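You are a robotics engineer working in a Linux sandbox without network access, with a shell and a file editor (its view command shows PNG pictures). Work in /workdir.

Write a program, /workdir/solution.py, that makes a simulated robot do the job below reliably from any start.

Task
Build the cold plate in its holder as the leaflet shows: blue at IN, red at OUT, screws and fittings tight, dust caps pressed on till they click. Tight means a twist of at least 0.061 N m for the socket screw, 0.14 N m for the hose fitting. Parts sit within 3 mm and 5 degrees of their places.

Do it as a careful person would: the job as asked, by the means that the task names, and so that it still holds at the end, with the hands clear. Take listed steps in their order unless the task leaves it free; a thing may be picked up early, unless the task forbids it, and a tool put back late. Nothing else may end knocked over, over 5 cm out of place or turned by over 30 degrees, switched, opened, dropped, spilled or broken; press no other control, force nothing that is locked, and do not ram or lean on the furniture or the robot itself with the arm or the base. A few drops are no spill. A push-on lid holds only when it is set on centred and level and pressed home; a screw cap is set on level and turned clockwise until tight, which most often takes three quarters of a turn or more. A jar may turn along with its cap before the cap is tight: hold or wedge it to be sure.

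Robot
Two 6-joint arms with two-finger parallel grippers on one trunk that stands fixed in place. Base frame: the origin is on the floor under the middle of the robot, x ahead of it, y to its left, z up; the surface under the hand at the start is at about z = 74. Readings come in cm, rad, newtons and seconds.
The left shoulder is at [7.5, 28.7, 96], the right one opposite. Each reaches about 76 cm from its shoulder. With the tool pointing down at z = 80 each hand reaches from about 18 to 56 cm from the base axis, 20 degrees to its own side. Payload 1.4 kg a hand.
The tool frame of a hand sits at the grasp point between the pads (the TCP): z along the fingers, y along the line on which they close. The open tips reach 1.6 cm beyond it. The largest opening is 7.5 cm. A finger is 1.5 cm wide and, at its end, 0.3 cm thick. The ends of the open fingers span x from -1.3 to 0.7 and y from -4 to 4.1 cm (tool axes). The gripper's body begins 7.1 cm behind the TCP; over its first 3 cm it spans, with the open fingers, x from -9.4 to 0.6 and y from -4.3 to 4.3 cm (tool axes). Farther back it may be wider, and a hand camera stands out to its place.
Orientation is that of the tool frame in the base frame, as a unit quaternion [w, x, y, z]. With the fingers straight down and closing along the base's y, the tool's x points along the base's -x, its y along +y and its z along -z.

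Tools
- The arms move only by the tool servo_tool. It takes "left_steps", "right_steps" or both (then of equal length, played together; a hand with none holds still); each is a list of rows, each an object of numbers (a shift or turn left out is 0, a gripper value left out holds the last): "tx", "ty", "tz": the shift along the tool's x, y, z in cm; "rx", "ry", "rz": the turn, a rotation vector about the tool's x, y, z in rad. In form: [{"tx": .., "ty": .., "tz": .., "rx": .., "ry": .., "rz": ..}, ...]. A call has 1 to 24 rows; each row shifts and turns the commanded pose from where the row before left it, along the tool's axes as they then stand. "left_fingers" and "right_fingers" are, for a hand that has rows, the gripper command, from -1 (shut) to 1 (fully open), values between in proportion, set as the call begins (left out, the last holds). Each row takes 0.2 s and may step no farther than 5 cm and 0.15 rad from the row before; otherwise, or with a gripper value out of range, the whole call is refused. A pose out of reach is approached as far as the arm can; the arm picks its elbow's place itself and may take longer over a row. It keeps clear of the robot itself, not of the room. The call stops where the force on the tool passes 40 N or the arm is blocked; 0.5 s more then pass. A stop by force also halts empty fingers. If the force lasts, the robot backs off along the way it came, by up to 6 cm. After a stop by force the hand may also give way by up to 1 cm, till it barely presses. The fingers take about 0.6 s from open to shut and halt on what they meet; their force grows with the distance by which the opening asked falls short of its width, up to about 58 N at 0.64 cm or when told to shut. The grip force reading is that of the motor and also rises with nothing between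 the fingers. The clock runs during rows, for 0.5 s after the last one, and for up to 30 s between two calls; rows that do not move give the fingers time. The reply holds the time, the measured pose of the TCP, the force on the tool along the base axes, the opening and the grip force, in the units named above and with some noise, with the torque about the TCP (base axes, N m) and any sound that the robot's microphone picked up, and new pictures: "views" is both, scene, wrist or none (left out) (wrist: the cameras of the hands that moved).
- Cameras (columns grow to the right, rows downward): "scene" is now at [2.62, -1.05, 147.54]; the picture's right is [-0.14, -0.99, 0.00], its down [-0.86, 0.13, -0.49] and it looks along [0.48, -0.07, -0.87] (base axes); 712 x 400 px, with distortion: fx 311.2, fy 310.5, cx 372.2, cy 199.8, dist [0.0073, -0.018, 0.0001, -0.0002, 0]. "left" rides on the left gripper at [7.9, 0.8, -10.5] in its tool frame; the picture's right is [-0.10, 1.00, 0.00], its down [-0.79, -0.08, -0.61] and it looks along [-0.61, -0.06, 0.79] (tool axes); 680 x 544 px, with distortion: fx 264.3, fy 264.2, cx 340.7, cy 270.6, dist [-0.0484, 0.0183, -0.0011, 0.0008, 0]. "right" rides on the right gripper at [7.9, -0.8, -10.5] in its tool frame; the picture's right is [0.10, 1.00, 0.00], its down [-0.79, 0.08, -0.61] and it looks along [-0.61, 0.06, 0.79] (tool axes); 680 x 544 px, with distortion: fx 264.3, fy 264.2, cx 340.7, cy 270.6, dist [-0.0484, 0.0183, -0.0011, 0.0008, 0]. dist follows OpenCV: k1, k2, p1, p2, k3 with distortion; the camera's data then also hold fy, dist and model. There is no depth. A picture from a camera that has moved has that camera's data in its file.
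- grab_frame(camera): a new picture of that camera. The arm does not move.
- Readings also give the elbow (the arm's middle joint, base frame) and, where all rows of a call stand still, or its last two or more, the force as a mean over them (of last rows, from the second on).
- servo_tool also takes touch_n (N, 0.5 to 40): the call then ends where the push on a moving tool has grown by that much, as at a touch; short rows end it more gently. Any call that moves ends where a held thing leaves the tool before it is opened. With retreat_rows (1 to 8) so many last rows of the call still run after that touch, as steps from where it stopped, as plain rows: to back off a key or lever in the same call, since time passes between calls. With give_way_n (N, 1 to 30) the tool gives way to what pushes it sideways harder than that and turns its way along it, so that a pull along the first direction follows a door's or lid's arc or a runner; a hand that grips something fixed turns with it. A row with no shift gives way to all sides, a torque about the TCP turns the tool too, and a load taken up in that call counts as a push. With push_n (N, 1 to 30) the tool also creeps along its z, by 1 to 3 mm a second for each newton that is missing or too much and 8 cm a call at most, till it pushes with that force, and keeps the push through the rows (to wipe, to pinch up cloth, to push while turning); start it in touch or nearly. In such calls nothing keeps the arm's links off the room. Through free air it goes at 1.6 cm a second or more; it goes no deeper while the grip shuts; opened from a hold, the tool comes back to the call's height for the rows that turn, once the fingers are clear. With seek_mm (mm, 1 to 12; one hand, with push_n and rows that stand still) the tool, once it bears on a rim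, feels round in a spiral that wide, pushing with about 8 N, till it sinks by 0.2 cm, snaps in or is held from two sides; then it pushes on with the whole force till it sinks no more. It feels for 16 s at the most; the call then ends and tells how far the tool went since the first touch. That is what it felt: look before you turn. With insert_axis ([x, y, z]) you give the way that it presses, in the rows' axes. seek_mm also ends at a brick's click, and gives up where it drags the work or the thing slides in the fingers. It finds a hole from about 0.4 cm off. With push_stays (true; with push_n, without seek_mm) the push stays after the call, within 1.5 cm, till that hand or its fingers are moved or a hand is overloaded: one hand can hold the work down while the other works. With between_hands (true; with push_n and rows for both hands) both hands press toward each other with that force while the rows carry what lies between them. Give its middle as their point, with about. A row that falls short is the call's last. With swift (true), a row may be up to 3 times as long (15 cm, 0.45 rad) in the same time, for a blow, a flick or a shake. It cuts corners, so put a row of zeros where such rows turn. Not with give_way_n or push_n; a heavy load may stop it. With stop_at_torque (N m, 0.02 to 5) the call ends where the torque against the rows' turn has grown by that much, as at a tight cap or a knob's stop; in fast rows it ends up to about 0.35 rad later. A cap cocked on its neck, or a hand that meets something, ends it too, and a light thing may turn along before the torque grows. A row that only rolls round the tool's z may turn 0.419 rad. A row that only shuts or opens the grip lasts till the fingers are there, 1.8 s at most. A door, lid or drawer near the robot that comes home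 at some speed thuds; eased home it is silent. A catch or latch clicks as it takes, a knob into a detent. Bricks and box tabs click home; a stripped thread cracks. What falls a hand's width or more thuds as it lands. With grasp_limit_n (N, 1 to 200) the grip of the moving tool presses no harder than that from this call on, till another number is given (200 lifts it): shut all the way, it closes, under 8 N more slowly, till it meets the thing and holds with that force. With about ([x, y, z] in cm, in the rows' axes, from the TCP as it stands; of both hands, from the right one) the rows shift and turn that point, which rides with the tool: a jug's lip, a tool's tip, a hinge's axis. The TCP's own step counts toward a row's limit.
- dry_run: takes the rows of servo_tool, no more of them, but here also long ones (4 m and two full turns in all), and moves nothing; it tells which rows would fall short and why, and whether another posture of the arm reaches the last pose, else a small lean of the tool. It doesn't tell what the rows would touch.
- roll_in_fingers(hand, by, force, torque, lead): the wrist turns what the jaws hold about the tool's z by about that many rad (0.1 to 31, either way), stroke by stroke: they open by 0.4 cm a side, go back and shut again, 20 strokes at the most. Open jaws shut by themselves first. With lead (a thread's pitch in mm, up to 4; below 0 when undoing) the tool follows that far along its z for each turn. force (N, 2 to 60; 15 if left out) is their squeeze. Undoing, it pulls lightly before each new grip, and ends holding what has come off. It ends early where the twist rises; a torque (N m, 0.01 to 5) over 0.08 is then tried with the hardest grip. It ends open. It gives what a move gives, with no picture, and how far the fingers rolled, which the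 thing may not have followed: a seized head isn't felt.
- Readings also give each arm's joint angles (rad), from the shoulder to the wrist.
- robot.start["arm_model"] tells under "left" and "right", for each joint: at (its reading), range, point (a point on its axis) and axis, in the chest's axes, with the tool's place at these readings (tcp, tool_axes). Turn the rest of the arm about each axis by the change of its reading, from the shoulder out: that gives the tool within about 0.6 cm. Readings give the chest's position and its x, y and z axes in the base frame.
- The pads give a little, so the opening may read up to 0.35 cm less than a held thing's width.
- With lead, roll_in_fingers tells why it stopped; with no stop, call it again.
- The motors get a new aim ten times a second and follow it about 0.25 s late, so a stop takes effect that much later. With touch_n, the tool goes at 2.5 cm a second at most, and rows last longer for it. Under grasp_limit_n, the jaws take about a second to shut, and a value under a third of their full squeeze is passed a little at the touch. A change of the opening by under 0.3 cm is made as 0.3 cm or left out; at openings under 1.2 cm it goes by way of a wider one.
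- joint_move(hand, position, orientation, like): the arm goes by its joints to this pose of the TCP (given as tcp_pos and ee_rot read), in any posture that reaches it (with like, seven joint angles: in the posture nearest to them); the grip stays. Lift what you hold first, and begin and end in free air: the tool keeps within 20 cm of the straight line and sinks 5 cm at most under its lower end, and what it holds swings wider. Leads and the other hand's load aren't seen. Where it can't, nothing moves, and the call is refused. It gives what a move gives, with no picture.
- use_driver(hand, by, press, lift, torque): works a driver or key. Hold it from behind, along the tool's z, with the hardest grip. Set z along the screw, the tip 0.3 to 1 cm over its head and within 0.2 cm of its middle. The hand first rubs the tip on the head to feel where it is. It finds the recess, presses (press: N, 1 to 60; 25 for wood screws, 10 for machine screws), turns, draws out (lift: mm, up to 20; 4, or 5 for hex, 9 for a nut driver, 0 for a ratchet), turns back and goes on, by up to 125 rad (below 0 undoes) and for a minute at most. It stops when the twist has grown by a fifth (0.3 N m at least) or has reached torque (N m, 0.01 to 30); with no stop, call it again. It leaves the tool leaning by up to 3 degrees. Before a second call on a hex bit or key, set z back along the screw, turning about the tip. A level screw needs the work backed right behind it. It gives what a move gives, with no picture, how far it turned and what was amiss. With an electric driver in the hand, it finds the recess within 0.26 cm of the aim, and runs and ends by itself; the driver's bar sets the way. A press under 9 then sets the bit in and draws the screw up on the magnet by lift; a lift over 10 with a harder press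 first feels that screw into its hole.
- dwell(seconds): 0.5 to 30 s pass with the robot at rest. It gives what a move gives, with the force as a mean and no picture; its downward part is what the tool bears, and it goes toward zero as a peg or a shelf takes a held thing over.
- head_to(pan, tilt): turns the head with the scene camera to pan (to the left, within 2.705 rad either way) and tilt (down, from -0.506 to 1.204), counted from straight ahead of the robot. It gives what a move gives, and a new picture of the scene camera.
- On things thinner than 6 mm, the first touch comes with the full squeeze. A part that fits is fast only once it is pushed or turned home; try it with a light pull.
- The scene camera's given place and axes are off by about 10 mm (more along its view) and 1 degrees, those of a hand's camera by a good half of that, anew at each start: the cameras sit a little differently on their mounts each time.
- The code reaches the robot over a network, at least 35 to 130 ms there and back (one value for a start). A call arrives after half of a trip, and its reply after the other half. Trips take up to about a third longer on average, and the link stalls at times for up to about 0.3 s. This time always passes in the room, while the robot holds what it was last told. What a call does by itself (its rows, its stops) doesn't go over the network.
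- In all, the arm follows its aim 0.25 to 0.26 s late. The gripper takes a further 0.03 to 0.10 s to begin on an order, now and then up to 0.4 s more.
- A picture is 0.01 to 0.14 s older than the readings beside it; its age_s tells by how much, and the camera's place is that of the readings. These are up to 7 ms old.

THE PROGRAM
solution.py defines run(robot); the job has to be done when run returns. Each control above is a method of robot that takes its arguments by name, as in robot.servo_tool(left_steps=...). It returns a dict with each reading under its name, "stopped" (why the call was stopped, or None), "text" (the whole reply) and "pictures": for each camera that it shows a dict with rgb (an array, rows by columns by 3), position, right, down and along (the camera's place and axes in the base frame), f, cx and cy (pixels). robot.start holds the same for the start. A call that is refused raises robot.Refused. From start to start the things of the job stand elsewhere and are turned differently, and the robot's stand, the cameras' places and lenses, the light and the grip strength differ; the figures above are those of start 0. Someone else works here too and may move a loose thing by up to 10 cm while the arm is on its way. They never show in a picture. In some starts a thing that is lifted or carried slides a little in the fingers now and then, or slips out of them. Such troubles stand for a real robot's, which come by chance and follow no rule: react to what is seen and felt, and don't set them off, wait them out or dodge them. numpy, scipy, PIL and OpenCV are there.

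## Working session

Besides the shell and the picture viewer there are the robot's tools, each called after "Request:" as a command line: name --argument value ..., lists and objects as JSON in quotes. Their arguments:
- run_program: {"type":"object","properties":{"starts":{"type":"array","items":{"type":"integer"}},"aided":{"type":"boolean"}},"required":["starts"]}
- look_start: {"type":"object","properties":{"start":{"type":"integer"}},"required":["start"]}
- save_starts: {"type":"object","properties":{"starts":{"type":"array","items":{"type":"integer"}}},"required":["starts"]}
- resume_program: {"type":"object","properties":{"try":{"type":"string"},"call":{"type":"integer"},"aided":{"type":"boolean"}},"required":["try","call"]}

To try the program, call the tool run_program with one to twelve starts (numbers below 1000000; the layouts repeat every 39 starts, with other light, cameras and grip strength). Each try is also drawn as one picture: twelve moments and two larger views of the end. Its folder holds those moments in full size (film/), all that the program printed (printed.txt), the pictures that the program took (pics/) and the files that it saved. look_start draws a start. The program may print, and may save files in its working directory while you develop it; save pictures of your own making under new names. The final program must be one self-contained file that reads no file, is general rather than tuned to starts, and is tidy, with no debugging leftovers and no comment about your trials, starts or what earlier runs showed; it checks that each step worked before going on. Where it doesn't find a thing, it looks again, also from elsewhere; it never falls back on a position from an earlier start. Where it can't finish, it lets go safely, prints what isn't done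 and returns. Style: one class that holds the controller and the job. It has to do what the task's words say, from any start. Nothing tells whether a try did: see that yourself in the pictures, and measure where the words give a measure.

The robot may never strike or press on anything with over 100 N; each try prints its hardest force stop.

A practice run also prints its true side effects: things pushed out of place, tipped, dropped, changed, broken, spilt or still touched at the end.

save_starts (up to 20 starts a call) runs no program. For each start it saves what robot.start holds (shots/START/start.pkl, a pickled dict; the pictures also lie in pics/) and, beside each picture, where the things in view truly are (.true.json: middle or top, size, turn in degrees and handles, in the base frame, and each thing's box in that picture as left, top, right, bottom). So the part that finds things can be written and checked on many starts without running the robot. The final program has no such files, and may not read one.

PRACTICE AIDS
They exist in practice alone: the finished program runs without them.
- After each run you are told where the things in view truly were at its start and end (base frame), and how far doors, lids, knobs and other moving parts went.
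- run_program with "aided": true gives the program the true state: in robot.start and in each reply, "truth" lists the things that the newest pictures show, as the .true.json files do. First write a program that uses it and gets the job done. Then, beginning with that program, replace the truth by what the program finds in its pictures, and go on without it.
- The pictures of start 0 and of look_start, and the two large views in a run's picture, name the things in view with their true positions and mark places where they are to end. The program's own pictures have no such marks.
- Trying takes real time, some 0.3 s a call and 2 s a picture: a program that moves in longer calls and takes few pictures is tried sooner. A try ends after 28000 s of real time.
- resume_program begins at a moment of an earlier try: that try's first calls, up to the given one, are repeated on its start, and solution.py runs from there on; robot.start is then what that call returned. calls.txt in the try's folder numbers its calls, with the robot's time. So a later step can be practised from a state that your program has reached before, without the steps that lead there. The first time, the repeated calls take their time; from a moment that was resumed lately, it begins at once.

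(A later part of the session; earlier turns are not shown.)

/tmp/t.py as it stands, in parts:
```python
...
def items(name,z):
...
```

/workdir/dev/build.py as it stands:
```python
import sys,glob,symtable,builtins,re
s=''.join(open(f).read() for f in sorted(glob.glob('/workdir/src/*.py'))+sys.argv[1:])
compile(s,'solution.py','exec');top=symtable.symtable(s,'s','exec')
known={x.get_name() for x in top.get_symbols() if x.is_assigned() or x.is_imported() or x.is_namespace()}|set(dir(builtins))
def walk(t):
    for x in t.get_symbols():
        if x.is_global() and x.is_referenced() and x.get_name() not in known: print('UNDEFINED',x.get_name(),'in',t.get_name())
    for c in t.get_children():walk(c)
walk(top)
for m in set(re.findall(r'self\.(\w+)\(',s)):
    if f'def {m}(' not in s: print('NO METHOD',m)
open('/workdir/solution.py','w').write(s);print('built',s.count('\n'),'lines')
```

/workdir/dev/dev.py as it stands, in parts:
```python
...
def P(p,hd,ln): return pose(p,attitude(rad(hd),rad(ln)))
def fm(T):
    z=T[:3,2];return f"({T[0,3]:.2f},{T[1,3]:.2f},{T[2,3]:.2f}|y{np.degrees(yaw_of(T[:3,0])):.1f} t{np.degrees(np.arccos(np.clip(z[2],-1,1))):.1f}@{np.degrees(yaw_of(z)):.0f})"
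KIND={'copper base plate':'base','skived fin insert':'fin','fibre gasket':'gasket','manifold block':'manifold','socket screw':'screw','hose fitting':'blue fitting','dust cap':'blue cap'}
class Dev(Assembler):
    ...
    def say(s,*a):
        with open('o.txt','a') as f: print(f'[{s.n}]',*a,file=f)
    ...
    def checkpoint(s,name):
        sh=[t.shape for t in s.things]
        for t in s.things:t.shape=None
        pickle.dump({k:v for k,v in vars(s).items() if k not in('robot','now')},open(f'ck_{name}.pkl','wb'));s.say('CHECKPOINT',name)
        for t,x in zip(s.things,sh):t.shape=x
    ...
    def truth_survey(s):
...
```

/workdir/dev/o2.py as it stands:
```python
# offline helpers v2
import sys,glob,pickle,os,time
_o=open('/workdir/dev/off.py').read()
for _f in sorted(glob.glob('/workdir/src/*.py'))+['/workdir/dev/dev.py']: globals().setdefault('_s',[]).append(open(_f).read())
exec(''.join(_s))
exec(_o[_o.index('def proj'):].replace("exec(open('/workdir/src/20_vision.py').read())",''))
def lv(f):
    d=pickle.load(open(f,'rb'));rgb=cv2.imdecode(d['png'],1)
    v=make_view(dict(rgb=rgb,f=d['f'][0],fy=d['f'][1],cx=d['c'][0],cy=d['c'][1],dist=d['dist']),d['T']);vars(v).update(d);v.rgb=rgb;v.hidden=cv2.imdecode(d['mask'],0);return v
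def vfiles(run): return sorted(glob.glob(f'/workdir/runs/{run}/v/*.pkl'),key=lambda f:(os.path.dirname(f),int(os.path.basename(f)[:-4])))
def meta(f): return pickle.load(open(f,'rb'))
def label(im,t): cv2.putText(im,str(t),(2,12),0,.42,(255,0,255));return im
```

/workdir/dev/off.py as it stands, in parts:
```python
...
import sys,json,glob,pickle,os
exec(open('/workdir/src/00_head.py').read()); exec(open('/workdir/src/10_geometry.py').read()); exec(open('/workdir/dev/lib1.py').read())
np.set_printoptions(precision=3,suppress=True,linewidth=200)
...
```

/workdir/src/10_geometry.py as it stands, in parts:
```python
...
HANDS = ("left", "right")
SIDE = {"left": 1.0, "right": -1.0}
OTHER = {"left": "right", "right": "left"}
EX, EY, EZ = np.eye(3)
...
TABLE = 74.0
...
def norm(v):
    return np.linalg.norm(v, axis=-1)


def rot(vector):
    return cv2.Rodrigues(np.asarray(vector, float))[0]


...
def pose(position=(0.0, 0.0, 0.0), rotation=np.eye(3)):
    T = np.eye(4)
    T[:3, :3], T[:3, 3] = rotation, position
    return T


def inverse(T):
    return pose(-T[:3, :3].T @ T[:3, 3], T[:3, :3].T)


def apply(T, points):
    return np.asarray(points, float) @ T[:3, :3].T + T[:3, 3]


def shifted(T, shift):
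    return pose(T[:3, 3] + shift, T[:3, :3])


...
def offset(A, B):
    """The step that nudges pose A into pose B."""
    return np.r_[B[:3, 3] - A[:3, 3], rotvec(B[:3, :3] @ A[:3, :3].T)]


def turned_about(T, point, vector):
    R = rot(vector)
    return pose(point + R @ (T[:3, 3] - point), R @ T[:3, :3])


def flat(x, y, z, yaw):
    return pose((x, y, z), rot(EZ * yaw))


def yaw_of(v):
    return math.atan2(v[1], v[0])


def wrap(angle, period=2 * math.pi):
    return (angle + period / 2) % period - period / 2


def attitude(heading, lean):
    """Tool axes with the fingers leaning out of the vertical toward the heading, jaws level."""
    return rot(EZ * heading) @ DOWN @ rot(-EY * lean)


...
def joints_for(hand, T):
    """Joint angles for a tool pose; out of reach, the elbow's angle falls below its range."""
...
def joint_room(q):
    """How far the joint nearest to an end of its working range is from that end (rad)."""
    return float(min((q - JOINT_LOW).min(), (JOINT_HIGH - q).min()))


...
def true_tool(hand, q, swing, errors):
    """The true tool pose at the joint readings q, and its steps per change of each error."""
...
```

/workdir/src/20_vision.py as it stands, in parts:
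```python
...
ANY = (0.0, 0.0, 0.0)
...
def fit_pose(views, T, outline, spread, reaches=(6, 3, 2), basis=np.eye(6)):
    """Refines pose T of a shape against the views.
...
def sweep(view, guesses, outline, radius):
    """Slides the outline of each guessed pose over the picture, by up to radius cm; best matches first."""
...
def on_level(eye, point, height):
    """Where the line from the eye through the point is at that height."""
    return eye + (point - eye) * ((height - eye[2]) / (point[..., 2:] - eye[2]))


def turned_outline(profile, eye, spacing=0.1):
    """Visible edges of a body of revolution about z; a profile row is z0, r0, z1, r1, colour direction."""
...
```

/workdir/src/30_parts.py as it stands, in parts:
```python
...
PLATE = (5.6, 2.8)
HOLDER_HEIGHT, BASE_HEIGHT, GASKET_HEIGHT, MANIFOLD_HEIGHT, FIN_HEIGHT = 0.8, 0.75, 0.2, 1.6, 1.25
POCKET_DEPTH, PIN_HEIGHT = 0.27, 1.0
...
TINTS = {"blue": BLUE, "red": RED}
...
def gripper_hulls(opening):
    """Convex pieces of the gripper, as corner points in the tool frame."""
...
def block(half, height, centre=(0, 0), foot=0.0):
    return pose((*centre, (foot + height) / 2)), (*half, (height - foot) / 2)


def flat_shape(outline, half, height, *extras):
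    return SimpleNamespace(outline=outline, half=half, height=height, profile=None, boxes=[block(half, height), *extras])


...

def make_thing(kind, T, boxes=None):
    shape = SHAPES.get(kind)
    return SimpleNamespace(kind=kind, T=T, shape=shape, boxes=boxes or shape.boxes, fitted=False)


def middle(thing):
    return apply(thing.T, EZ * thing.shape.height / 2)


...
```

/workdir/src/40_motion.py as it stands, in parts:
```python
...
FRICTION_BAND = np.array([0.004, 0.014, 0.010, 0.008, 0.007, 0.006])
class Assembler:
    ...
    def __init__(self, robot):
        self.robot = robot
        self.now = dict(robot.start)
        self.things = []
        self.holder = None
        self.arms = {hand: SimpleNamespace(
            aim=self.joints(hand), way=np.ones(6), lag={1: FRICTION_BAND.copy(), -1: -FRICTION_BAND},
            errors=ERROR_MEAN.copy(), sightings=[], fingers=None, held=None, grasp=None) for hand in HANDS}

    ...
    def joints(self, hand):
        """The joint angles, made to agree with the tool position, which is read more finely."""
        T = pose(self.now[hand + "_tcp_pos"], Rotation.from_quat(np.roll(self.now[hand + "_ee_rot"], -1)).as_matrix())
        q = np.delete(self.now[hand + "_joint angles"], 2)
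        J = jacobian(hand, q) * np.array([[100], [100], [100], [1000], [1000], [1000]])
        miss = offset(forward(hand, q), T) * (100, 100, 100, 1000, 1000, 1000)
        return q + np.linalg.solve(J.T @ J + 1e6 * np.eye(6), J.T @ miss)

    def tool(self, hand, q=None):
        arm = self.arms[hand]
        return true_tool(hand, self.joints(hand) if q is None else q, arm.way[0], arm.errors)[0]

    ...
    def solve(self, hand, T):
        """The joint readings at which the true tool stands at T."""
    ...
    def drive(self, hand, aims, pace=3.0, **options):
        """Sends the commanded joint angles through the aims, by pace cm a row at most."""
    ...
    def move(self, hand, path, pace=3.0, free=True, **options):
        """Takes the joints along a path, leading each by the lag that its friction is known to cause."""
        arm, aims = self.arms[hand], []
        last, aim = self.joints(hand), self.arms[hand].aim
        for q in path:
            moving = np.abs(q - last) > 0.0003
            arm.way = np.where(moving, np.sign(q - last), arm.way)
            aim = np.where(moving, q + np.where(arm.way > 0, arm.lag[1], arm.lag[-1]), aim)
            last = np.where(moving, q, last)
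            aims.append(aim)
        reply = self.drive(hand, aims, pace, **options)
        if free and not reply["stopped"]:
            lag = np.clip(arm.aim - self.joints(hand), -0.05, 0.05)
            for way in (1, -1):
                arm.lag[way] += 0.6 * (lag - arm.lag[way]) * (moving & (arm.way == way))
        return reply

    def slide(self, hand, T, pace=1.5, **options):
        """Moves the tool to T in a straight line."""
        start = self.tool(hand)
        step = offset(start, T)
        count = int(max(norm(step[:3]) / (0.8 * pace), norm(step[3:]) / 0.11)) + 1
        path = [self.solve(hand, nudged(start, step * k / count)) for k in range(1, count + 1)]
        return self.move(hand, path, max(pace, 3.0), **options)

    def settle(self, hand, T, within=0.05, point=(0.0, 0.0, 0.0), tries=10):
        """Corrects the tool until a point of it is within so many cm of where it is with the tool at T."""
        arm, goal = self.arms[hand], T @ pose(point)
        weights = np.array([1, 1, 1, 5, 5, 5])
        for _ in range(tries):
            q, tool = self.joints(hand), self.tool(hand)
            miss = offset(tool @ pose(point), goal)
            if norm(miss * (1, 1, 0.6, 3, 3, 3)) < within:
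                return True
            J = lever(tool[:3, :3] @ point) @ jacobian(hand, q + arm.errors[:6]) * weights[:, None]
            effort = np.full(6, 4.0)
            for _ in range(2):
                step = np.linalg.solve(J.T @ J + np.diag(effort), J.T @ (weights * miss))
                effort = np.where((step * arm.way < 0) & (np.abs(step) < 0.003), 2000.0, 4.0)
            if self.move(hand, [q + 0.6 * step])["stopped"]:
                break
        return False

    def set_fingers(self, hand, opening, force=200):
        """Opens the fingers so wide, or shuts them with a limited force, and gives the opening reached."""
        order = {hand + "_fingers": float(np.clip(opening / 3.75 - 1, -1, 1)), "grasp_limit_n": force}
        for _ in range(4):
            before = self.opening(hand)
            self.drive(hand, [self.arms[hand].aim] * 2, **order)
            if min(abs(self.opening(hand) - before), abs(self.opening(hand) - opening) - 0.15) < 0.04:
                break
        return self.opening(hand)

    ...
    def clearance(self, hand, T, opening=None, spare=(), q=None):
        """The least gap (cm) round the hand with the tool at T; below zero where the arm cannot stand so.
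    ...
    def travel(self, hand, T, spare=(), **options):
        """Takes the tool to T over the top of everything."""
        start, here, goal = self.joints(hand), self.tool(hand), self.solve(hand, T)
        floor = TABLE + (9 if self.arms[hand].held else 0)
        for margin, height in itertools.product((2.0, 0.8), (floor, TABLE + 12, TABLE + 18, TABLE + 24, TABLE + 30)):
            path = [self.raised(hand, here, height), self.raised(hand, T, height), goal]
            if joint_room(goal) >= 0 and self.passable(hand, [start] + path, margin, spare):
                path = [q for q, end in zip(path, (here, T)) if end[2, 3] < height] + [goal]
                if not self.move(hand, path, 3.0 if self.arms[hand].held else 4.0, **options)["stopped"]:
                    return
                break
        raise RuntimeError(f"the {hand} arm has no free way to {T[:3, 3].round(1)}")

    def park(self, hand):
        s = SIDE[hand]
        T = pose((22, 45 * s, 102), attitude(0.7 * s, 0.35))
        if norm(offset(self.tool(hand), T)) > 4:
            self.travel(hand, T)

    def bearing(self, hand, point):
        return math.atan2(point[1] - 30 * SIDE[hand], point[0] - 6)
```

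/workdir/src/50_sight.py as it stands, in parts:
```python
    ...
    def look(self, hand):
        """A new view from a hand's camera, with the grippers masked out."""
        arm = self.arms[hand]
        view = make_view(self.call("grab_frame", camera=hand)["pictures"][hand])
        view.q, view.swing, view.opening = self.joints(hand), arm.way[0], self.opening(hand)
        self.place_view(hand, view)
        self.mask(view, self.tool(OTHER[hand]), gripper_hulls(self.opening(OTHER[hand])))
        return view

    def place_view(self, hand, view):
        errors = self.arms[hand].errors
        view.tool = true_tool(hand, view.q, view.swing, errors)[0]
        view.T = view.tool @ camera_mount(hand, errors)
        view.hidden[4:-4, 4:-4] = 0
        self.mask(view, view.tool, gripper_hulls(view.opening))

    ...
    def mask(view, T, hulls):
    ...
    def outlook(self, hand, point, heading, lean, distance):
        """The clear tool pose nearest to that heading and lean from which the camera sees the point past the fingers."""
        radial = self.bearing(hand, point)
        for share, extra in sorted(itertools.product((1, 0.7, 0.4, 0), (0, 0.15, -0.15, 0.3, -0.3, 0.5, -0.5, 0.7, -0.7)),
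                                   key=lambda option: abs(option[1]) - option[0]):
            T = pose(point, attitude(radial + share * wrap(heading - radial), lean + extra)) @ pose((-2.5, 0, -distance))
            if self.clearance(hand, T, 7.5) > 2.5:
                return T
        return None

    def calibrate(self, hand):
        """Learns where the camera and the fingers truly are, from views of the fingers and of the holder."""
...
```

View /tmp/a.png

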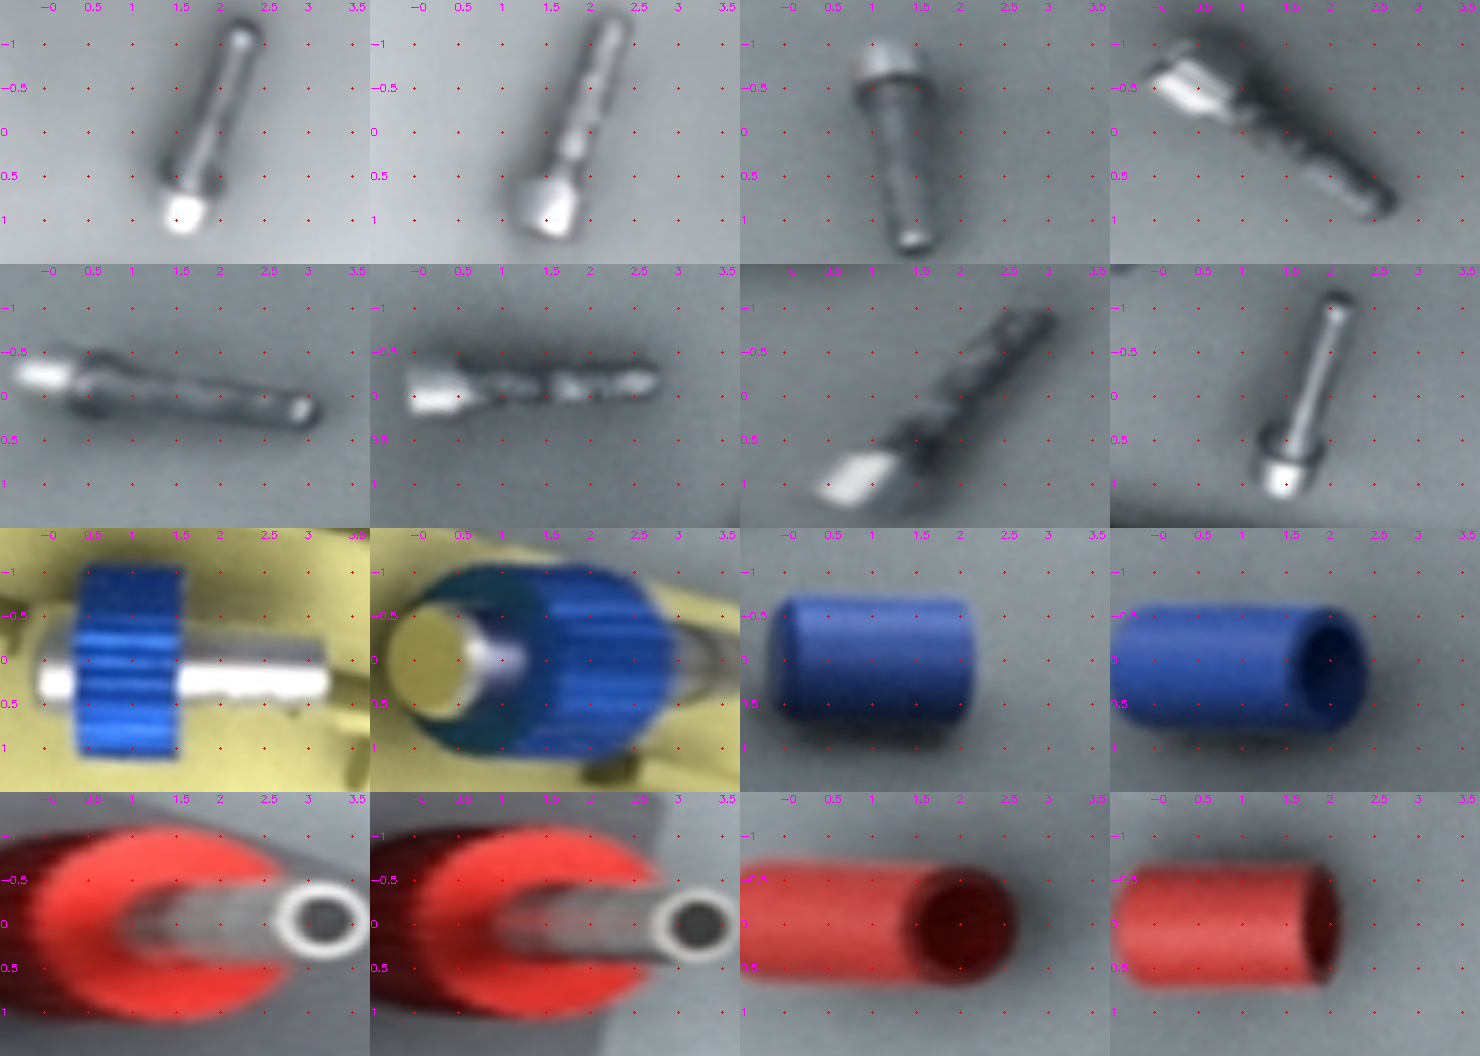

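```bash
cd /workdir
cat > /tmp/a.py <<'E'
exec(open('dev/o2.py').read());import json,collections
Hs=collections.Counter()
for s in range(39):
    for c in ['scene','left','right']:
        g=[t for t in json.load(open(f'shots/{s}/pics/000_{c}.true.json'))['things'] if t['name']=='fibre gasket']
        if g: Hs[(g[0]['centre'][0]+12,g[0]['centre'][1]-18)]+=1;break
def rng(v): return f'{min(v)}..{max(v)}' if v else '-'
for H,n in sorted(Hs.items()):
    if H[0]<45 and H[1]>-5:continue
    o=f'{H}x{n}'
    for h in HANDS:
        s=SIDE[h];o+=f' | {h[0]} plate'
        for off in(0,3): o+=' '+rng([l for l in range(-30,61,2) if joint_room(joints_for(h,P([H[0],H[1]+off*s,76.3],-90*s,l)))>0])
        r=np.degrees(math.atan2(H[1]-30*s,H[0]-6))
        o+=' far screw'
        for l in(20,40,57): o+=f' {l}:'+rng([d for d in range(-130,131,5) if joint_room(joints_for(h,P([H[0]+2,H[1]-4.8*s,79.5],r+d,l)))>0])
    print(o)
E
python /tmp/a.py; python -c "
import pickle;d=pickle.load(open('shots/0/start.pkl','rb'));print([j['range'] for j in d['arm_model']['left']['joints']] if 'joints' in d['arm_model']['left'] else d['arm_model']['left'])"
```

```text
(38.5, -7.0)x1 | l plate 0..60 -8..60 far screw 20:-70..65 40:-80..75 57:-80..75 | r plate -30..60 -30..60 far screw 20:-100..110 40:-90..100 57:-80..85
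(43.5, -7.0)x1 | l plate 10..60 2..60 far screw 20:- 40:-65..60 57:-70..65 | r plate -22..60 -28..60 far screw 20:-100..110 40:-90..100 57:-80..90
(48.5, -2.0)x4 | l plate 12..60 4..60 far screw 20:- 40:-65..60 57:-70..65 | r plate 2..60 -6..60 far screw 20:-45..55 40:-70..75 57:-70..75
(48.5, 3.0)x2 | l plate 0..60 -8..60 far screw 20:-65..55 40:-80..70 57:-80..70 | r plate 14..60 6..60 far screw 20:- 40:-55..60 57:-65..70
(48.5, 8.0)x3 | l plate -12..60 -20..60 far screw 20:-100..90 40:-90..80 57:-85..75 | r plate 24..60 18..60 far screw 20:- 40:-40..45 57:-55..60
(48.5, 13.0)x3 | l plate -24..60 -30..60 far screw 20:-110..100 40:-95..85 57:-90..80 | r plate 36..60 30..60 far screw 20:- 40:- 57:-45..45
(53.5, -7.0)x1 | l plate 40..60 34..60 far screw 20:- 40:-15..10 57:-50..45 | r plate 10..60 2..60 far screw 20:-10..15 40:-65..70 57:-65..75
(53.5, -2.0)x2 | l plate 30..60 22..60 far screw 20:- 40:-45..40 57:-60..55 | r plate 20..60 14..60 far screw 20:- 40:-50..55 57:-60..65
(53.5, 3.0)x5 | l plate 18..60 12..60 far screw 20:- 40:-60..55 57:-70..60 | r plate 32..60 24..60 far screw 20:- 40:-35..40 57:-55..60
(53.5, 8.0)x3 | l plate 6..60 0..60 far screw 20:-35..25 40:-70..65 57:-75..70 | r plate 42..60 36..60 far screw 20:- 40:- 57:-45..45
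(58.5, 3.0)x2 | l plate 46..60 40..60 far screw 20:- 40:-35..30 57:-55..50 | r plate 56..60 50..60 far screw 20:- 40:- 57:-40..45
(58.5, 13.0)x1 | l plate 28..60 22..60 far screw 20:- 40:-60..55 57:-70..60 | r plate - - far screw 20:- 40:- 57:-
{'at': [0.69464, 0.14573, 0.0, 1.52455, 1.46765, 1.56748, 0.69098], 'range': [[-2.58309, 3.01942], [-1.53589, 2.05949], [0.0, 0.0], [0.03491, 3.05433], [-1.53589, 1.53589], [0.03491, 3.10669], [-2.05949, 2.05949]], 'point': [[6.0, 30.0, -4.09], [7.53, 28.72, 0.0], [7.53, 28.72, 0.0], [10.48, 26.26, 26.12], [29.67, 10.28, 29.66], [32.72, 7.73, 22.27], [29.69, 10.24, 18.73]], 'axis': [[0.0, 0.0, -1.0], [0.6402, 0.7682, 0.0], [0.0, 0.0, 0.0], [0.6402, 0.7682, 0.0], [0.6402, 0.7682, 0.0], [0.7682, -0.6401, 0.0037], [-0.0007, 0.0049, 1.0]], 'slides': [False, False, False, False, False, False, False], 'tcp': [25.3, 10.19, 5.62], 'tool_axes': [[-1.0, 0.0037, -0.0008], [0.0037, 1.0, -0.0049], [0.0007, -0.0049, -1.0]]}
```

```bash
cd /workdir && python - <<'E'
s=open('src/10_geometry.py').read()
s=s.rstrip()+'''


def obstructed(eye, points, boxes):
    """Tells for each point if a box stands between it and the eye."""
    frames, halves = np.array([b[0] for b in boxes]), np.array([b[1] for b in boxes])[:, None] - 0.03
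    start = (eye - frames[:, None, :3, 3]) @ frames[:, :3, :3]
    way = (points - eye) @ frames[:, :3, :3] + 1e-9
    a, b = (-halves - start) / way, (halves - start) / way
    enter, leave = np.minimum(a, b).max(2), np.maximum(a, b).min(2)
    return np.any((enter < leave) & (leave > 0) & (enter < 0.98), 0)


'''
open('src/10_geometry.py','w').write(s)
s=open('src/30_parts.py').read()
a=s.index('def flat_shape');b=s.index('def make_thing')
s=s[:a]+'''def flat_shape(outline, half, height, *extras, **handling):
    return SimpleNamespace(outline=outline, half=half, height=height, profile=None,
                           boxes=[block(half, height), *extras], **handling)


def turned_shape(*profile, **handling):
    return SimpleNamespace(outline=lambda eye: turned_outline(profile, eye), height=profile[-1][2], profile=profile,
                           half=(max(row[1] for row in profile),) * 2,
                           boxes=[block((0.9 * max(r0, r1),) * 2, z1, foot=z0) for z0, r0, z1, r1, _ in profile], **handling)


# Handling: the squeeze (N); how high the fingertips are on the standing part; where they take the
# lying part along its axis; its tilt at rest on its side.
SHAPES = {
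    "holder": flat_shape(holder_outline, (5.2, 8.2), HOLDER_HEIGHT,
                         *(block((0.55, 0.6), HOLDER_HEIGHT + 0.55, (x, y)) for x in (2.65, -2.65) for y in (5.4, -5.4))),
    "base": flat_shape(base_outline, PLATE, BASE_HEIGHT,
                       *(block((0.2, 0.2), BASE_HEIGHT + PIN_HEIGHT, (x, 0)) for x in (4.9, -4.9)), squeeze=50, tips=0.08),
    "fin": flat_shape(fin_outline, (1.6, 1.3), FIN_HEIGHT, squeeze=12, tips=0.42),
    "gasket": flat_shape(gasket_outline, PLATE, GASKET_HEIGHT, squeeze=6, tips=-0.3),
    "manifold": flat_shape(manifold_outline, PLATE, MANIFOLD_HEIGHT, squeeze=40, tips=0.3),
    "screw": turned_shape((0, 0.17, 0.1, 0.25, ANY), (0.1, 0.25, 2.2, 0.25, ANY), (2.2, 0.425, 2.7, 0.425, ANY),
                          squeeze=30, tips=1.95, waist=2.45, rest=1.49),
    **{f"{colour} fitting": turned_shape((0, 0.62, 0.45, 0.62, ANY), (0.45, 1.09, 1.5, 1.09, tint), (1.5, 0.45, 3.2, 0.45, ANY),
                                         squeeze=30, tips=0.6, waist=1.3, rest=math.pi / 2) for colour, tint in TINTS.items()},
    **{f"{colour} cap": turned_shape((0, 0.7, 1.85, 0.7, tint), (1.85, 0.7, 2.0, 0.55, tint),
                                     squeeze=15, tips=0.8, waist=1.4, rest=math.pi / 2) for colour, tint in TINTS.items()},
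}


'''+s[b:]
s=s.rstrip()+'''


def grip_pose(point, tip_height, heading, lean):
    """The tool pose with the pinch over the point and the fingers' lowest corner at that height."""
    R = attitude(heading, lean)
    pinch = R @ (np.clip(0.6 * lean, -0.45, 0.35), 0, 1.25)
    drop = 1.55 * math.cos(lean) + 0.58 * abs(math.sin(lean))
    return pose((point[0] - pinch[0], point[1] - pinch[1], tip_height + drop), R)


def grip_ways(thing):
    """The ways to take a thing as it lies: pinch point, fingertip height, heading and width."""
    T, shape = thing.T, thing.shape
    if not shape.profile:
        turns = range(4) if shape.half[0] < 3 else (0, 2)
        return [(T[:3, 3], T[2, 3] + shape.tips, yaw_of(T[:3, 0]) + k * math.pi / 2, 2 * shape.half[1 - k % 2]) for k in turns]
    if T[2, 2] > 0.9:
        point = apply(T, EZ * shape.tips)
        return [(point, point[2], heading, 2 * shape.half[0]) for heading in np.arange(-2.4, 2.5, 0.3)]
    point = apply(T, EZ * shape.waist)
    return [(point, max(point[2] - 0.6, TABLE + 0.03), yaw_of(s * T[:3, 2]), 2 * shape.half[0]) for s in (1, -1)]


'''
open('src/30_parts.py','w').write(s)
s=open('src/50_sight.py').read()
s=s.replace('''        self.mask(view, self.tool(OTHER[hand]), gripper_hulls(self.opening(OTHER[hand])))
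        return view
''','''        self.mask(view, self.tool(OTHER[hand]), gripper_hulls(self.opening(OTHER[hand])))
        if arm.held:
            arm.held.T = view.tool @ arm.grasp
        return view
''')
s+='''    def outline(self, *things):
        """The outline of the things, in the first one's frame, less what other things hide."""
        into, pieces = inverse(things[0].T), []
        for thing in things:
            others = [t for t in self.things if t is not thing and t.shape and norm(t.T[:3, 3] - thing.T[:3, 3]) < 13]
            boxes = [(inverse(thing.T) @ t.T @ frame, half) for t in others for frame, half in t.boxes]
            pieces.append((thing.shape, into @ thing.T, boxes))

        def edges_from(eye):
            found = []
            for shape, T, boxes in pieces:
                local = apply(inverse(T), eye)
                edges = shape.outline(local)
                edges = edges[~obstructed(local, edges[:, :3], boxes)] if boxes else edges
                found.append(np.hstack([apply(T, edges[:, :3]), edges[:, 3:6] @ T[:3, :3].T,
                                        edges[:, 6:9] @ T[:3, :3].T, edges[:, 9:]]))
            return np.vstack(found)
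        return edges_from

    def anchor(self, hand, view):
        """Puts a view right by the holder and the topmost plate in it, and with it the arm's place nearby."""
        plates = [t for t in self.things if t.fitted and t.shape.half == PLATE]
        outline = self.outline(self.holder, *sorted(plates, key=lambda t: t.T[2, 3])[-1:])
        fit = fit_pose([view], self.holder.T, outline, (0.1, 0.1, 0.1, 0.004, 0.004, 0.004), (8, 4, 2, 2))
        if fit.score > 0.5 and fit.count > 40:
            arm = self.arms[hand]
            arm.drift = self.holder.T @ inverse(fit.T) @ arm.drift
            view.T, view.tool = (self.holder.T @ inverse(fit.T) @ T for T in (view.T, view.tool))
            if arm.held:
                arm.held.T = view.tool @ arm.grasp
        return view

    def match(self, thing, views, guesses, radius, spread):
        """The best fit of a thing to the views, from guesses that may be so many cm off in the last view."""
        outline, eye = self.outline(thing), views[-1].T[:3, 3]
        level = middle(thing)[2]
        fits = []
        for T in sweep(views[-1], guesses, outline, radius)[:4]:
            centre = apply(T, EZ * thing.shape.height / 2)
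            if spread[2] < spread[0]:
                T = shifted(T, on_level(eye, centre, level) - centre)
            fits.append(fit_pose(views, T, outline, spread, (6, 3, 2, 2)))
        return max(fits, key=lambda fit: fit.score, default=SimpleNamespace(T=thing.T, score=0.0, count=0))

    def find(self, thing, views, rough):
        """Refines where a loose thing lies; tells if it is there."""
        centre = middle(thing)
        turns = (0,) if not rough else np.arange(0, 6.28, 0.17) if thing.shape.profile else (0, 0.1, -0.1)
        guesses = [turned_about(thing.T, centre, EZ * turn) for turn in turns]
        fit = self.match(thing, views, guesses, 1.2 if rough else 0.4, (0.5, 0.5, 0.15, 0.01, 0.01, 0.2))
        if fit.score > 0.4:
            thing.T = fit.T
        return fit.score > 0.4

    def check_grasp(self, hand, view):
        """Measures how the held part sits in the fingers; tells if it is there."""
        arm = self.arms[hand]
        pinch = apply(view.tool, 1.2 * EZ)
        guesses = [turned_about(arm.held.T, pinch, view.tool[:3, 1] * turn) for turn in (0, 0.06, -0.06, 0.15, -0.15)]
        fit = self.match(arm.held, [view], guesses, 0.4, (0.2, 0.2, 0.2, 0.05, 0.05, 0.05))
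        if fit.score > 0.35:
            arm.held.T, arm.grasp = fit.T, inverse(view.tool) @ fit.T
        return fit.score > 0.35

'''
open('src/50_sight.py','w').write(s)
s=open('src/40_motion.py').read()
s=s.replace('fingers=None,','drift=np.eye(4),')
s=s.replace('return true_tool(hand, self.joints(hand) if q','return arm.drift @ true_tool(hand, self.joints(hand) if q')
s=s.replace('''        arm = self.arms[hand]
        q = joints_for(hand, T) - arm.errors[:6]''','''        arm = self.arms[hand]
        T = inverse(arm.drift) @ T
        q = joints_for(hand, T) - arm.errors[:6]''')
s=s.replace('''        """Takes the tool to T over the top of everything."""
''','''        """Takes the tool to T over the top of everything."""
        self.arms[hand].drift = np.eye(4)
''')
open('src/40_motion.py','w').write(s)
s=open('src/50_sight.py').read()
s=s.replace('view.tool = true_tool(','view.tool = self.arms[hand].drift @ true_tool(')
open('src/50_sight.py','w').write(s)
E
cat > src/60_handling.py <<'E'
    # ---- taking and setting down -------------------------------------------------------------

    def ease(self, hand, T, opening, spare):
        """How well the hand can work at T and leave it upward: above zero where it can at all."""
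        room = joint_room(self.solve(hand, T))
        if room < 0.02:
            return -1.0
        gap = self.clearance(hand, T, opening, spare)
        if gap < 0.1 or self.clearance(hand, shifted(T, 3.5 * EZ), opening, spare) < 0.1:
            return -1.0
        return 2 * math.sqrt(min(gap, 1.2)) + min(room, 0.3)

    def plan(self, thing, goals, spare=()):
        """The best way to take the thing so that it can be set down at one of the goal poses."""
        best = None
        for hand, (point, tips, heading, width) in itertools.product(HANDS, grip_ways(thing)):
            opening = min(width + 1.6, 7.5)
            for lean in np.arange(-0.6, 0.9, 0.06):
                T = grip_pose(point, tips, heading, lean)
                merit = self.ease(hand, T, opening, [thing])
                if merit < 0:
                    continue
                for goal in goals:
                    there = goal @ inverse(thing.T) @ T
                    ease = self.ease(hand, there, width + 0.6, [thing, *spare])
                    total = merit + ease - abs(lean - 0.1) - 0.3 * abs(wrap(yaw_of(there[:3, 1]) - math.pi / 2 - self.bearing(hand, goal[:3, 3])))
                    if ease > 0 and (best is None or total > best.merit):
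                        best = SimpleNamespace(merit=total, hand=hand, heading=heading, lean=lean, width=width,
                                               opening=opening, goal=goal)
        return best

    @staticmethod
    def planned_grip(thing, plan):
        point, tips, heading, _ = min(grip_ways(thing), key=lambda way: abs(wrap(way[2] - plan.heading)))
        return grip_pose(point, tips, heading, plan.lean)

    def inspect(self, thing):
        """Looks at a loose thing from close by with the nearer hand; tells if it is there."""
        centre = middle(thing)
        hand = "left" if centre[1] > 0 else "right"
        self.park(OTHER[hand])
        T = self.outlook(hand, centre, self.bearing(hand, centre), 0.1, 8)
        self.travel(hand, T, **{hand + "_fingers": 1.0})
        return self.find(thing, [self.look(hand)], True)

    def take(self, thing, plan):
        """Picks the thing up; tells if the hand holds it."""
        hand, arm = plan.hand, self.arms[plan.hand]
        self.park(OTHER[hand])
        self.travel(hand, shifted(self.planned_grip(thing, plan), 3.5 * EZ), [thing])
        self.set_fingers(hand, max(plan.opening, 4.5))
        if not self.find(thing, [self.look(hand)], False):
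            return False
        self.set_fingers(hand, plan.opening)
        self.slide(hand, shifted(self.planned_grip(thing, plan), 0.3 * EZ))
        self.find(thing, [self.look(hand)], False)
        T = self.planned_grip(thing, plan)
        self.slide(hand, T)
        self.settle(hand, T, 0.09, tries=5)
        width = self.set_fingers(hand, 0, thing.shape.squeeze)
        if abs(width - plan.width + 0.1) < 0.35:
            arm.held, arm.grasp = thing, inverse(T) @ thing.T
        else:
            self.set_fingers(hand, plan.opening)
        self.slide(hand, shifted(T, 3.5 * EZ), 1.0)
        return arm.held is not None

    def release(self, hand, gap=0.6):
        """Lets go without a jerk and draws the hand up."""
        arm = self.arms[hand]
        T = self.tool(hand)
        self.drive(hand, [self.joints(hand) + (arm.lag[1] + arm.lag[-1]) / 2])
        self.set_fingers(hand, self.opening(hand) + gap)
        if arm.held:
            arm.held.T, arm.held = T @ arm.grasp, None
        self.slide(hand, shifted(T, 3.5 * EZ), 1.0)

    def line_up(self, hand, goal, heights):
        """Brings the held part over its goal at each of the heights in turn, guided by the hand's camera."""
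        arm = self.arms[hand]
        for height in heights:
            self.check_grasp(hand, self.anchor(hand, self.look(hand)))
            T = shifted(goal, height * EZ) @ inverse(arm.grasp)
            self.slide(hand, T)
            self.settle(hand, T, 0.06, arm.grasp[:3, 3])

    def lower(self, hand, goal):
        """Lets the held part down into its seat, feeling round where it catches; gives the height that is left."""
        arm = self.arms[hand]
        T = goal @ inverse(arm.grasp)
        self.slide(hand, shifted(T, -0.3 * EZ), 0.25, free=False)
        for radius in (0.08, 0.16, 0.24, 0.32):
            left = (self.tool(hand) @ arm.grasp)[2, 3] - goal[2, 3]
            if left < 0.08:
                break
            circle = [radius * rot(EZ * angle)[:, 0] for angle in np.arange(0, 6.3, 0.52)] + [0]
            self.move(hand, [self.solve(hand, shifted(T, p - 0.3 * EZ)) for p in circle], free=False)
        return (self.tool(hand) @ arm.grasp)[2, 3] - goal[2, 3]

E
cat >> dev/dev.py <<'E'
def logged(name,f=lambda r:r):
    def g(s,*a,**k):
        n=s.n;r=getattr(Assembler,name)(s,*a,**k);s.say(name,f(s,r,n,*a));return r
    setattr(Dev,name,g)
U=np.array([10,10,10,57.3,57.3,57.3])
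def fo(A,B): return ' '.join(f'{x:.1f}' for x in offset(A,B)*U)
logged('match',lambda s,r,n,t,*a:f'{t.kind} {r.score:.2f} n{r.count} d {fo(t.T,r.T)}')
logged('anchor',lambda s,r,n,h,v:fo(s.holder.T,s.arms[h].drift@s.holder.T))
logged('plan',lambda s,r,n,t,*a:r and f'{t.kind} {r.hand} hd{np.degrees(wrap(r.heading)):.0f} lean{np.degrees(r.lean):.0f} m{r.merit:.2f} goal{fm(r.goal)}')
logged('settle',lambda s,r,n,h,T,*a:f'{r} {s.n-n} calls {fo(T,s.tool(h))}')
logged('lower',lambda s,r,n,*a:f'{r:.2f} {s.n-n} calls')
logged('take',lambda s,r,n,t,p:f'{r} w{s.opening(p.hand)}')
E
cat > dev/e5.py <<'E'
def main(s):
    s.verbose=False
    s.truth_survey()
    for h in HANDS[::-1]:
        s.calibrate(h);s.park(h)
    s.checkpoint('cal')
    get=lambda k:[t for t in s.things if t.kind==k and not t.fitted][0]
    base=get('base');seat=s.holder.T@flat(0,0,HOLDER_HEIGHT,-np.pi/2)
    for k,rel,gate in(('base',(0,0,0),.7),('fin',(2.1,0,.48),.45),('fin',(-2.1,0,.48),.45),('gasket',(0,0,.75),1.15),('manifold',(0,0,.95),.95)):
        t=get(k);s.inspect(t);goals=[seat@flat(*rel,y) for y in ((0,) if k=='manifold' else (0,np.pi))]
        p=s.plan(t,goals,[x for x in s.things if x.fitted]+[s.holder]);h=p.hand
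        assert s.take(t,p)
        s.travel(h,shifted(p.goal,3.5*EZ)@inverse(s.arms[h].grasp))
        s.line_up(h,p.goal,(gate+.2,gate));s.lower(h,shifted(p.goal,EZ*(.4 if k=='gasket' else 0)))
        s.check_grasp(h,s.anchor(h,s.look(h)));s.say('held',fo(p.goal,t.T))
        s.release(h);t.T=p.goal
        s.travel(h,s.outlook(h,seat[:3,3],s.bearing(h,seat[:3,3]),.2,9),**{h+'_fingers':1.})
        v=s.anchor(h,s.look(h));f=s.match(t,[v],[t.T],.5,(.3,.3,.3,.05,.05,.05));t.fitted=True
        s.say([(x['name'],x['centre'],x['yaw'],x['tilt']) for x in s.now['truth'] if KIND.get(x['name'])==k])
        if k=='base': seat=t.T=s.match(t,[v],[t.T],.5,(.3,.3,.01,.001,.001,.05)).T
        s.checkpoint(k)
E
python dev/build.py dev/dev.py dev/e5.py
```

```text
built 1095 lines
```

Request:
run_program --starts '[8]' --aided true

```text
start 8: the program ran to its end; ended at 95 s after 80 calls; force stops 0; side effects: none; picture: runs/015_start8/film.png
truly, at the start (base frame, cm): copper base plate middle [50.7, 30.4, 74.9], turned -98.0 degrees; skived fin insert middle [40.9, 43.5, 74.6], turned -27.0 degrees; skived fin insert middle [47.0, 16.9, 74.6], turned 69.0 degrees; fibre gasket middle [41.5, 26.0, 75.8], turned -90.0 degrees; manifold block middle [52.4, 47.2, 74.8], turned -88.0 degrees; socket screw middle [48.3, -8.0, 75.7], turned 18.0 degrees; socket screw middle [40.3, 12.6, 74.3], turned -170.0 degrees; socket screw middle [40.5, -11.5, 75.7], turned -90.0 degrees; socket screw middle [45.2, -22.8, 74.3], turned -157.0 degrees; hose fitting middle [41.4, 5.9, 75.1], turned -20.0 degrees; dust cap middle [61.5, 4.9, 74.7], turned -122.0 degrees; hose fitting middle [55.7, -13.1, 75.1], turned 156.0 degrees; dust cap middle [54.0, -7.3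, 74.7], turned 116.0 degrees; hex driver middle [50.1, -24.1, 80.9], turned -90.0 degrees; cold plate leaflet middle [72.3, 30.8, 87.3], turned -86.0 degrees
truly, at the end (base frame, cm): copper base plate middle [53.5, 8.0, 75.7], turned 90.0 degrees; skived fin insert middle [40.9, 43.5, 74.6], turned -27.0 degrees; skived fin insert middle [47.0, 16.9, 74.6], turned 69.0 degrees; manifold block middle [52.4, 47.2, 74.8], turned -88.0 degrees; socket screw middle [48.3, -8.0, 75.7], turned 18.0 degrees; socket screw middle [40.3, 12.6, 74.3], turned -170.0 degrees; socket screw middle [45.2, -22.8, 74.3], turned -157.0 degrees; hose fitting middle [41.4, 5.9, 75.1], turned -20.0 degrees; dust cap middle [61.5, 4.9, 74.7], turned -122.0 degrees; hose fitting middle [55.7, -13.1, 75.1], turned 156.0 degrees; dust cap middle [54.0, -7.3, 74.7], turned 116.0 degrees; cold plate leaflet middle [72.3, 30.8, 87.3], turned -86.0 degrees; fansink leaflet middle [75.6, -15.0, 87.3], turned 90.0 degrees; hex driver middle [50.1, -24.1, 80.9], turned -90.0 degrees
```

```bash
cd /workdir && d=$(ls -d runs/*|tail -1); tail -n +2 $d/o.txt
```

```text
[37] CHECKPOINT cal
[39] match base 0.95 n212 d -2.5 2.5 0.8 0.2 -0.3 0.2
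[39] plan base left hd82 lean7 m4.57 goal(53.50,8.00,74.80|y90.0 t0.0@0)
[42] match base 0.91 n236 d -0.1 0.5 0.4 -0.1 0.2 0.1
[45] match base 0.90 n236 d -0.2 -0.2 -0.9 0.2 0.1 0.0
[46] settle True 0 calls 0.7 -0.2 0.2 -0.1 -0.0 -0.1
[49] take True w5.59
[52] anchor 0.2 0.5 0.2 -0.0 -0.1 0.0
[52] match base 0.88 n198 d 0.1 -0.1 0.5 -0.0 0.3 -0.1
[63] settle False 10 calls -0.9 0.3 -3.6 0.2 0.4 0.1
[64] anchor 0.6 0.5 -0.8 -0.1 -0.1 0.0
[64] match base 0.84 n200 d -0.0 0.1 0.2 1.3 -0.2 -0.0
[75] settle False 10 calls -1.1 0.3 -1.9 -0.1 0.3 0.1
[76] lower -0.10 1 calls
[77] anchor 0.8 -1.1 0.8 -0.1 -0.1 -0.0
[77] match base 0.85 n200 d -0.0 -0.0 0.0 -0.4 0.2 -0.0
[77] held -0.3 0.6 0.7 0.2 0.4 -0.1
[80] Traceback (most recent call last):
  File "solution.py", line 1061, in run
    try: main(s)
         ~~~~^^^
  File "solution.py", line 1091, in main
    s.travel(h,s.outlook(h,seat[:3,3],s.bearing(h,seat[:3,3]),.2,9),**{h+'_fingers':1.})
    ~~~~~~~~^^^^^^^^^^^^^^^^^^^^^^^^^^^^^^^^^^^^^^^^^^^^^^^^^^^^^^^^^^^^^^^^^^^^^^^^^^^^
  File "solution.py", line 738, in travel
    raise RuntimeError(f"the {hand} arm has no free way to {T[:3, 3].round(1)}")
RuntimeError: the left arm has no free way to [54.1  7.7 84.1]
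```

```bash
cd /workdir && d=$(ls -d runs/*|tail -1); sed -n 53p $d/t.txt; sed -n 47,76p $d/t.txt | grep servo | sed -E 's/^(\[[0-9]+\]).*left_tcp_pos: (\[[^]]*\]).*left_wrist_force: (\[[^]]*\]).*left_joint angles: (\[[^]]*\]).*/\1 \2 \3 \4/'
```

```text
[53] servo_tool {'left_steps': 1} clock: 72.9 | left_tcp_pos: [53.6, 6.98, 77.62] | left_ee_rot: [0.063, 0.706, 0.705, -0.021] | left_wrist_force: [10.0, -3.8, -3.3] | left_ft_torque: [0.05, 0.01, -0.01] | left_grip_width: 5.59 | left_gripper_force: 52.9 | left_joint angles: [0.499, 1.262, 0.0, 0.63, 1.14, 1.494, -1.07] | left_elbow: [29.81, 16.99, 103.99] | right_tcp_pos: [21.28, -45.94, 102.27] | right_ee_rot: [0.169, 0.329, 0.926, -0.079] | right_wrist_force: [0.5, -0.1, 1.1] | right_ft_torque: [-0.02, -0.01, -0.04] | right_grip_width: 7.49 | right_gripper_force: 0.1 | right_joint angles: [-0.789, -0.36, 0.0, 1.95, 1.176, 1.567, -0.103] | right_elbow: [0.91, -24.8, 120.7] | left joints allow a turn about the tool's z of: [0.873, -0.175] | chest position: [0.0, 0.01, 96.0] | chest axes: [[1.0, 0.0, -0.0001], [0.0, 1.0, 0.0], [0.0001, 0.0, 1.0]] | head pan, tilt: [0.052, 1.0]
[47] [50.81, 30.37, 75.74] [3.0, -1.0, 2.0] [-0.051, 0.862, 0.0, 1.489, 0.712, 1.716, 1.374]
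[48] [50.81, 30.37, 75.74] [3.3, -0.1, 2.3] [-0.051, 0.862, 0.0, 1.489, 0.712, 1.716, 1.375]
[49] [50.18, 30.4, 77.98] [1.6, -0.3, -6.3] [-0.049, 0.824, 0.0, 1.457, 0.813, 1.724, 1.379]
[50] [52.77, 8.56, 82.46] [-1.6, 0.6, -4.1] [0.475, 1.175, 0.0, 0.609, 1.262, 1.491, -0.965]
[51] [53.36, 7.01, 79.0] [-5.0, 2.3, -3.5] [0.497, 1.267, 0.0, 0.564, 1.216, 1.482, -1.079]
[53] [53.6, 6.98, 77.62] [10.0, -3.8, -3.3] [0.499, 1.262, 0.0, 0.63, 1.14, 1.494, -1.07]
[54] [53.58, 7.0, 77.6] [6.8, -3.2, -4.3] [0.499, 1.258, 0.0, 0.639, 1.136, 1.494, -1.072]
[55] [54.13, 6.54, 78.64] [-6.6, 4.2, -3.6] [0.501, 1.25, 0.0, 0.614, 1.14, 1.494, -1.072]
[56] [53.61, 6.8, 77.39] [2.4, -1.4, -3.8] [0.503, 1.267, 0.0, 0.628, 1.136, 1.494, -1.072]
[57] [53.64, 6.82, 77.48] [7.8, -4.4, -3.9] [0.501, 1.265, 0.0, 0.627, 1.136, 1.494, -1.072]
[58] [53.52, 6.84, 77.42] [-2.4, 1.4, -5.3] [0.503, 1.264, 0.0, 0.634, 1.136, 1.494, -1.072]
[59] [53.59, 6.77, 77.58] [-3.6, 2.9, -5.1] [0.503, 1.264, 0.0, 0.63, 1.138, 1.496, -1.072]
[60] [53.64, 6.74, 77.63] [1.3, -0.3, -4.2] [0.503, 1.264, 0.0, 0.627, 1.138, 1.496, -1.072]
[61] [53.64, 6.72, 77.61] [6.3, -3.5, -4.6] [0.503, 1.265, 0.0, 0.625, 1.14, 1.496, -1.072]
[62] [53.62, 6.72, 77.59] [5.0, -2.0, -4.9] [0.503, 1.265, 0.0, 0.625, 1.14, 1.496, -1.072]
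[63] [53.62, 6.72, 77.59] [5.2, -2.6, -3.9] [0.503, 1.265, 0.0, 0.625, 1.14, 1.496, -1.072]
[65] [53.67, 6.91, 77.58] [9.2, -4.1, -4.2] [0.496, 1.23, 0.0, 0.693, 1.093, 1.48, -1.077]
[66] [53.7, 6.8, 77.99] [-0.4, -0.6, -4.8] [0.492, 1.225, 0.0, 0.686, 1.101, 1.466, -1.082]
[67] [53.73, 6.83, 77.78] [-5.0, 2.1, -3.3] [0.492, 1.23, 0.0, 0.684, 1.1, 1.47, -1.082]
[68] [53.68, 6.88, 77.6] [-4.3, 3.0, -4.3] [0.492, 1.248, 0.0, 0.656, 1.119, 1.468, -1.082]
[69] [53.81, 6.83, 77.64] [6.0, -4.0, -4.4] [0.492, 1.25, 0.0, 0.653, 1.117, 1.471, -1.077]
[70] [53.81, 6.82, 77.67] [7.6, -4.5, -3.8] [0.492, 1.246, 0.0, 0.656, 1.114, 1.47, -1.075]
[71] [53.78, 6.85, 77.64] [5.9, -3.6, -3.8] [0.492, 1.244, 0.0, 0.661, 1.112, 1.47, -1.077]
[72] [53.78, 6.85, 77.63] [5.4, -3.1, -5.3] [0.492, 1.244, 0.0, 0.661, 1.112, 1.47, -1.077]
[73] [53.76, 6.86, 77.63] [4.6, -2.5, -4.2] [0.492, 1.243, 0.0, 0.667, 1.108, 1.471, -1.075]
[74] [53.7, 6.92, 77.64] [5.4, -2.9, -5.8] [0.492, 1.237, 0.0, 0.675, 1.107, 1.471, -1.077]
[75] [53.67, 6.94, 77.63] [1.9, -1.2, -5.0] [0.492, 1.237, 0.0, 0.679, 1.107, 1.471, -1.077]
[76] [53.63, 6.93, 77.02] [-2.1, 0.3, -0.6] [0.496, 1.244, 0.0, 0.686, 1.091, 1.48, -1.079]
```

```bash
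cd /workdir && cat > dev/ed.py <<'E'
import glob
def rep(a,b,n=1):
    fs=[f for f in glob.glob('/workdir/src/*.py')+['/workdir/dev/dev.py'] if a in open(f).read()]
    c=sum(open(f).read().count(a) for f in fs)
    if c!=n: print('!! count',c,repr(a[:70]));return
    for f in fs: s=open(f).read();open(f,'w').write(s.replace(a,b))
def redef(text):
    """replace function/method of the same name"""
    import re
    text=text.strip('\n')+'\n';m=re.search(r'^( *)def (\w+)\(',text,re.M);ind,name=m.groups()
    for f in sorted(glob.glob('/workdir/src/*.py')):
        L=open(f).read().split('\n')
        for i,l in enumerate(L):
            if l.startswith(f'{ind}def {name}('):
                j=i+1
                while j<len(L) and (not L[j].strip() or L[j].startswith(ind+' ')): j+=1
                while not L[j-1].strip(): j-=1
                if L[i-1].strip().startswith('@'): i-=1
                open(f,'w').write('\n'.join(L[:i]+text.split('\n')[:-1]+L[j:]));return
    print('!! no def',name)
E
python - <<'E'
exec(open('dev/ed.py').read())
rep('lag={1: FRICTION_BAND.copy(), -1: -FRICTION_BAND},','sag=np.zeros(6), band=FRICTION_BAND.copy(),')
rep('q + np.where(arm.way > 0, arm.lag[1], arm.lag[-1])','q + arm.sag + arm.band * arm.way')
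rep('''        last, aim = self.joints(hand), self.arms[hand].aim
''','''        start = last = self.joints(hand)
        aim = arm.aim
''')
rep('''            lag = np.clip(arm.aim - self.joints(hand), -0.05, 0.05)
            for way in (1, -1):
                arm.lag[way] += 0.6 * (lag - arm.lag[way]) * (moving & (arm.way == way))
''','''            short = np.clip(last - self.joints(hand), -0.03, 0.03) * moving
            far = np.abs(last - start) > 0.015
            arm.sag = np.clip(arm.sag + np.where(far, 0.7, 0.35) * short, -0.08, 0.08)
            arm.band = np.clip(arm.band + 0.2 * short * arm.way, 0.5 * FRICTION_BAND, 1.3 * FRICTION_BAND)
''')
rep('(arm.lag[1] + arm.lag[-1]) / 2','arm.sag')
rep('(1, 1, 0.6, 3, 3, 3)','(1, 1, 0.4, 3, 3, 3)')
rep('if joint_room(goal) >= 0 and','if joint_room(goal) > -0.08 and')
redef('''
    def ease(self, hand, T, opening, spare):
        """How well the hand can work at T and leave it upward: above zero where it can at all."""
        q = self.solve(hand, T)
        if joint_room(q) < 0.02:
            return -1.0
        gap = self.clearance(hand, T, opening, spare, q)
        if gap < 0.1 or self.clearance(hand, shifted(T, 3.5 * EZ), opening, spare) < 0.1:
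            return -1.0
        return 2 * math.sqrt(min(gap, 1.2)) + min(joint_room(q), 0.3) + 1.5 * min(q[2], 1.2)
''')
rep('''            if self.clearance(hand, T, 7.5) > 2.5:''','''            if self.solve(hand, T)[2] > 0.7 and self.clearance(hand, T, 7.5) > 2.5:''')
E
python dev/build.py dev/dev.py dev/e5.py
```

```text
built 1097 lines
```

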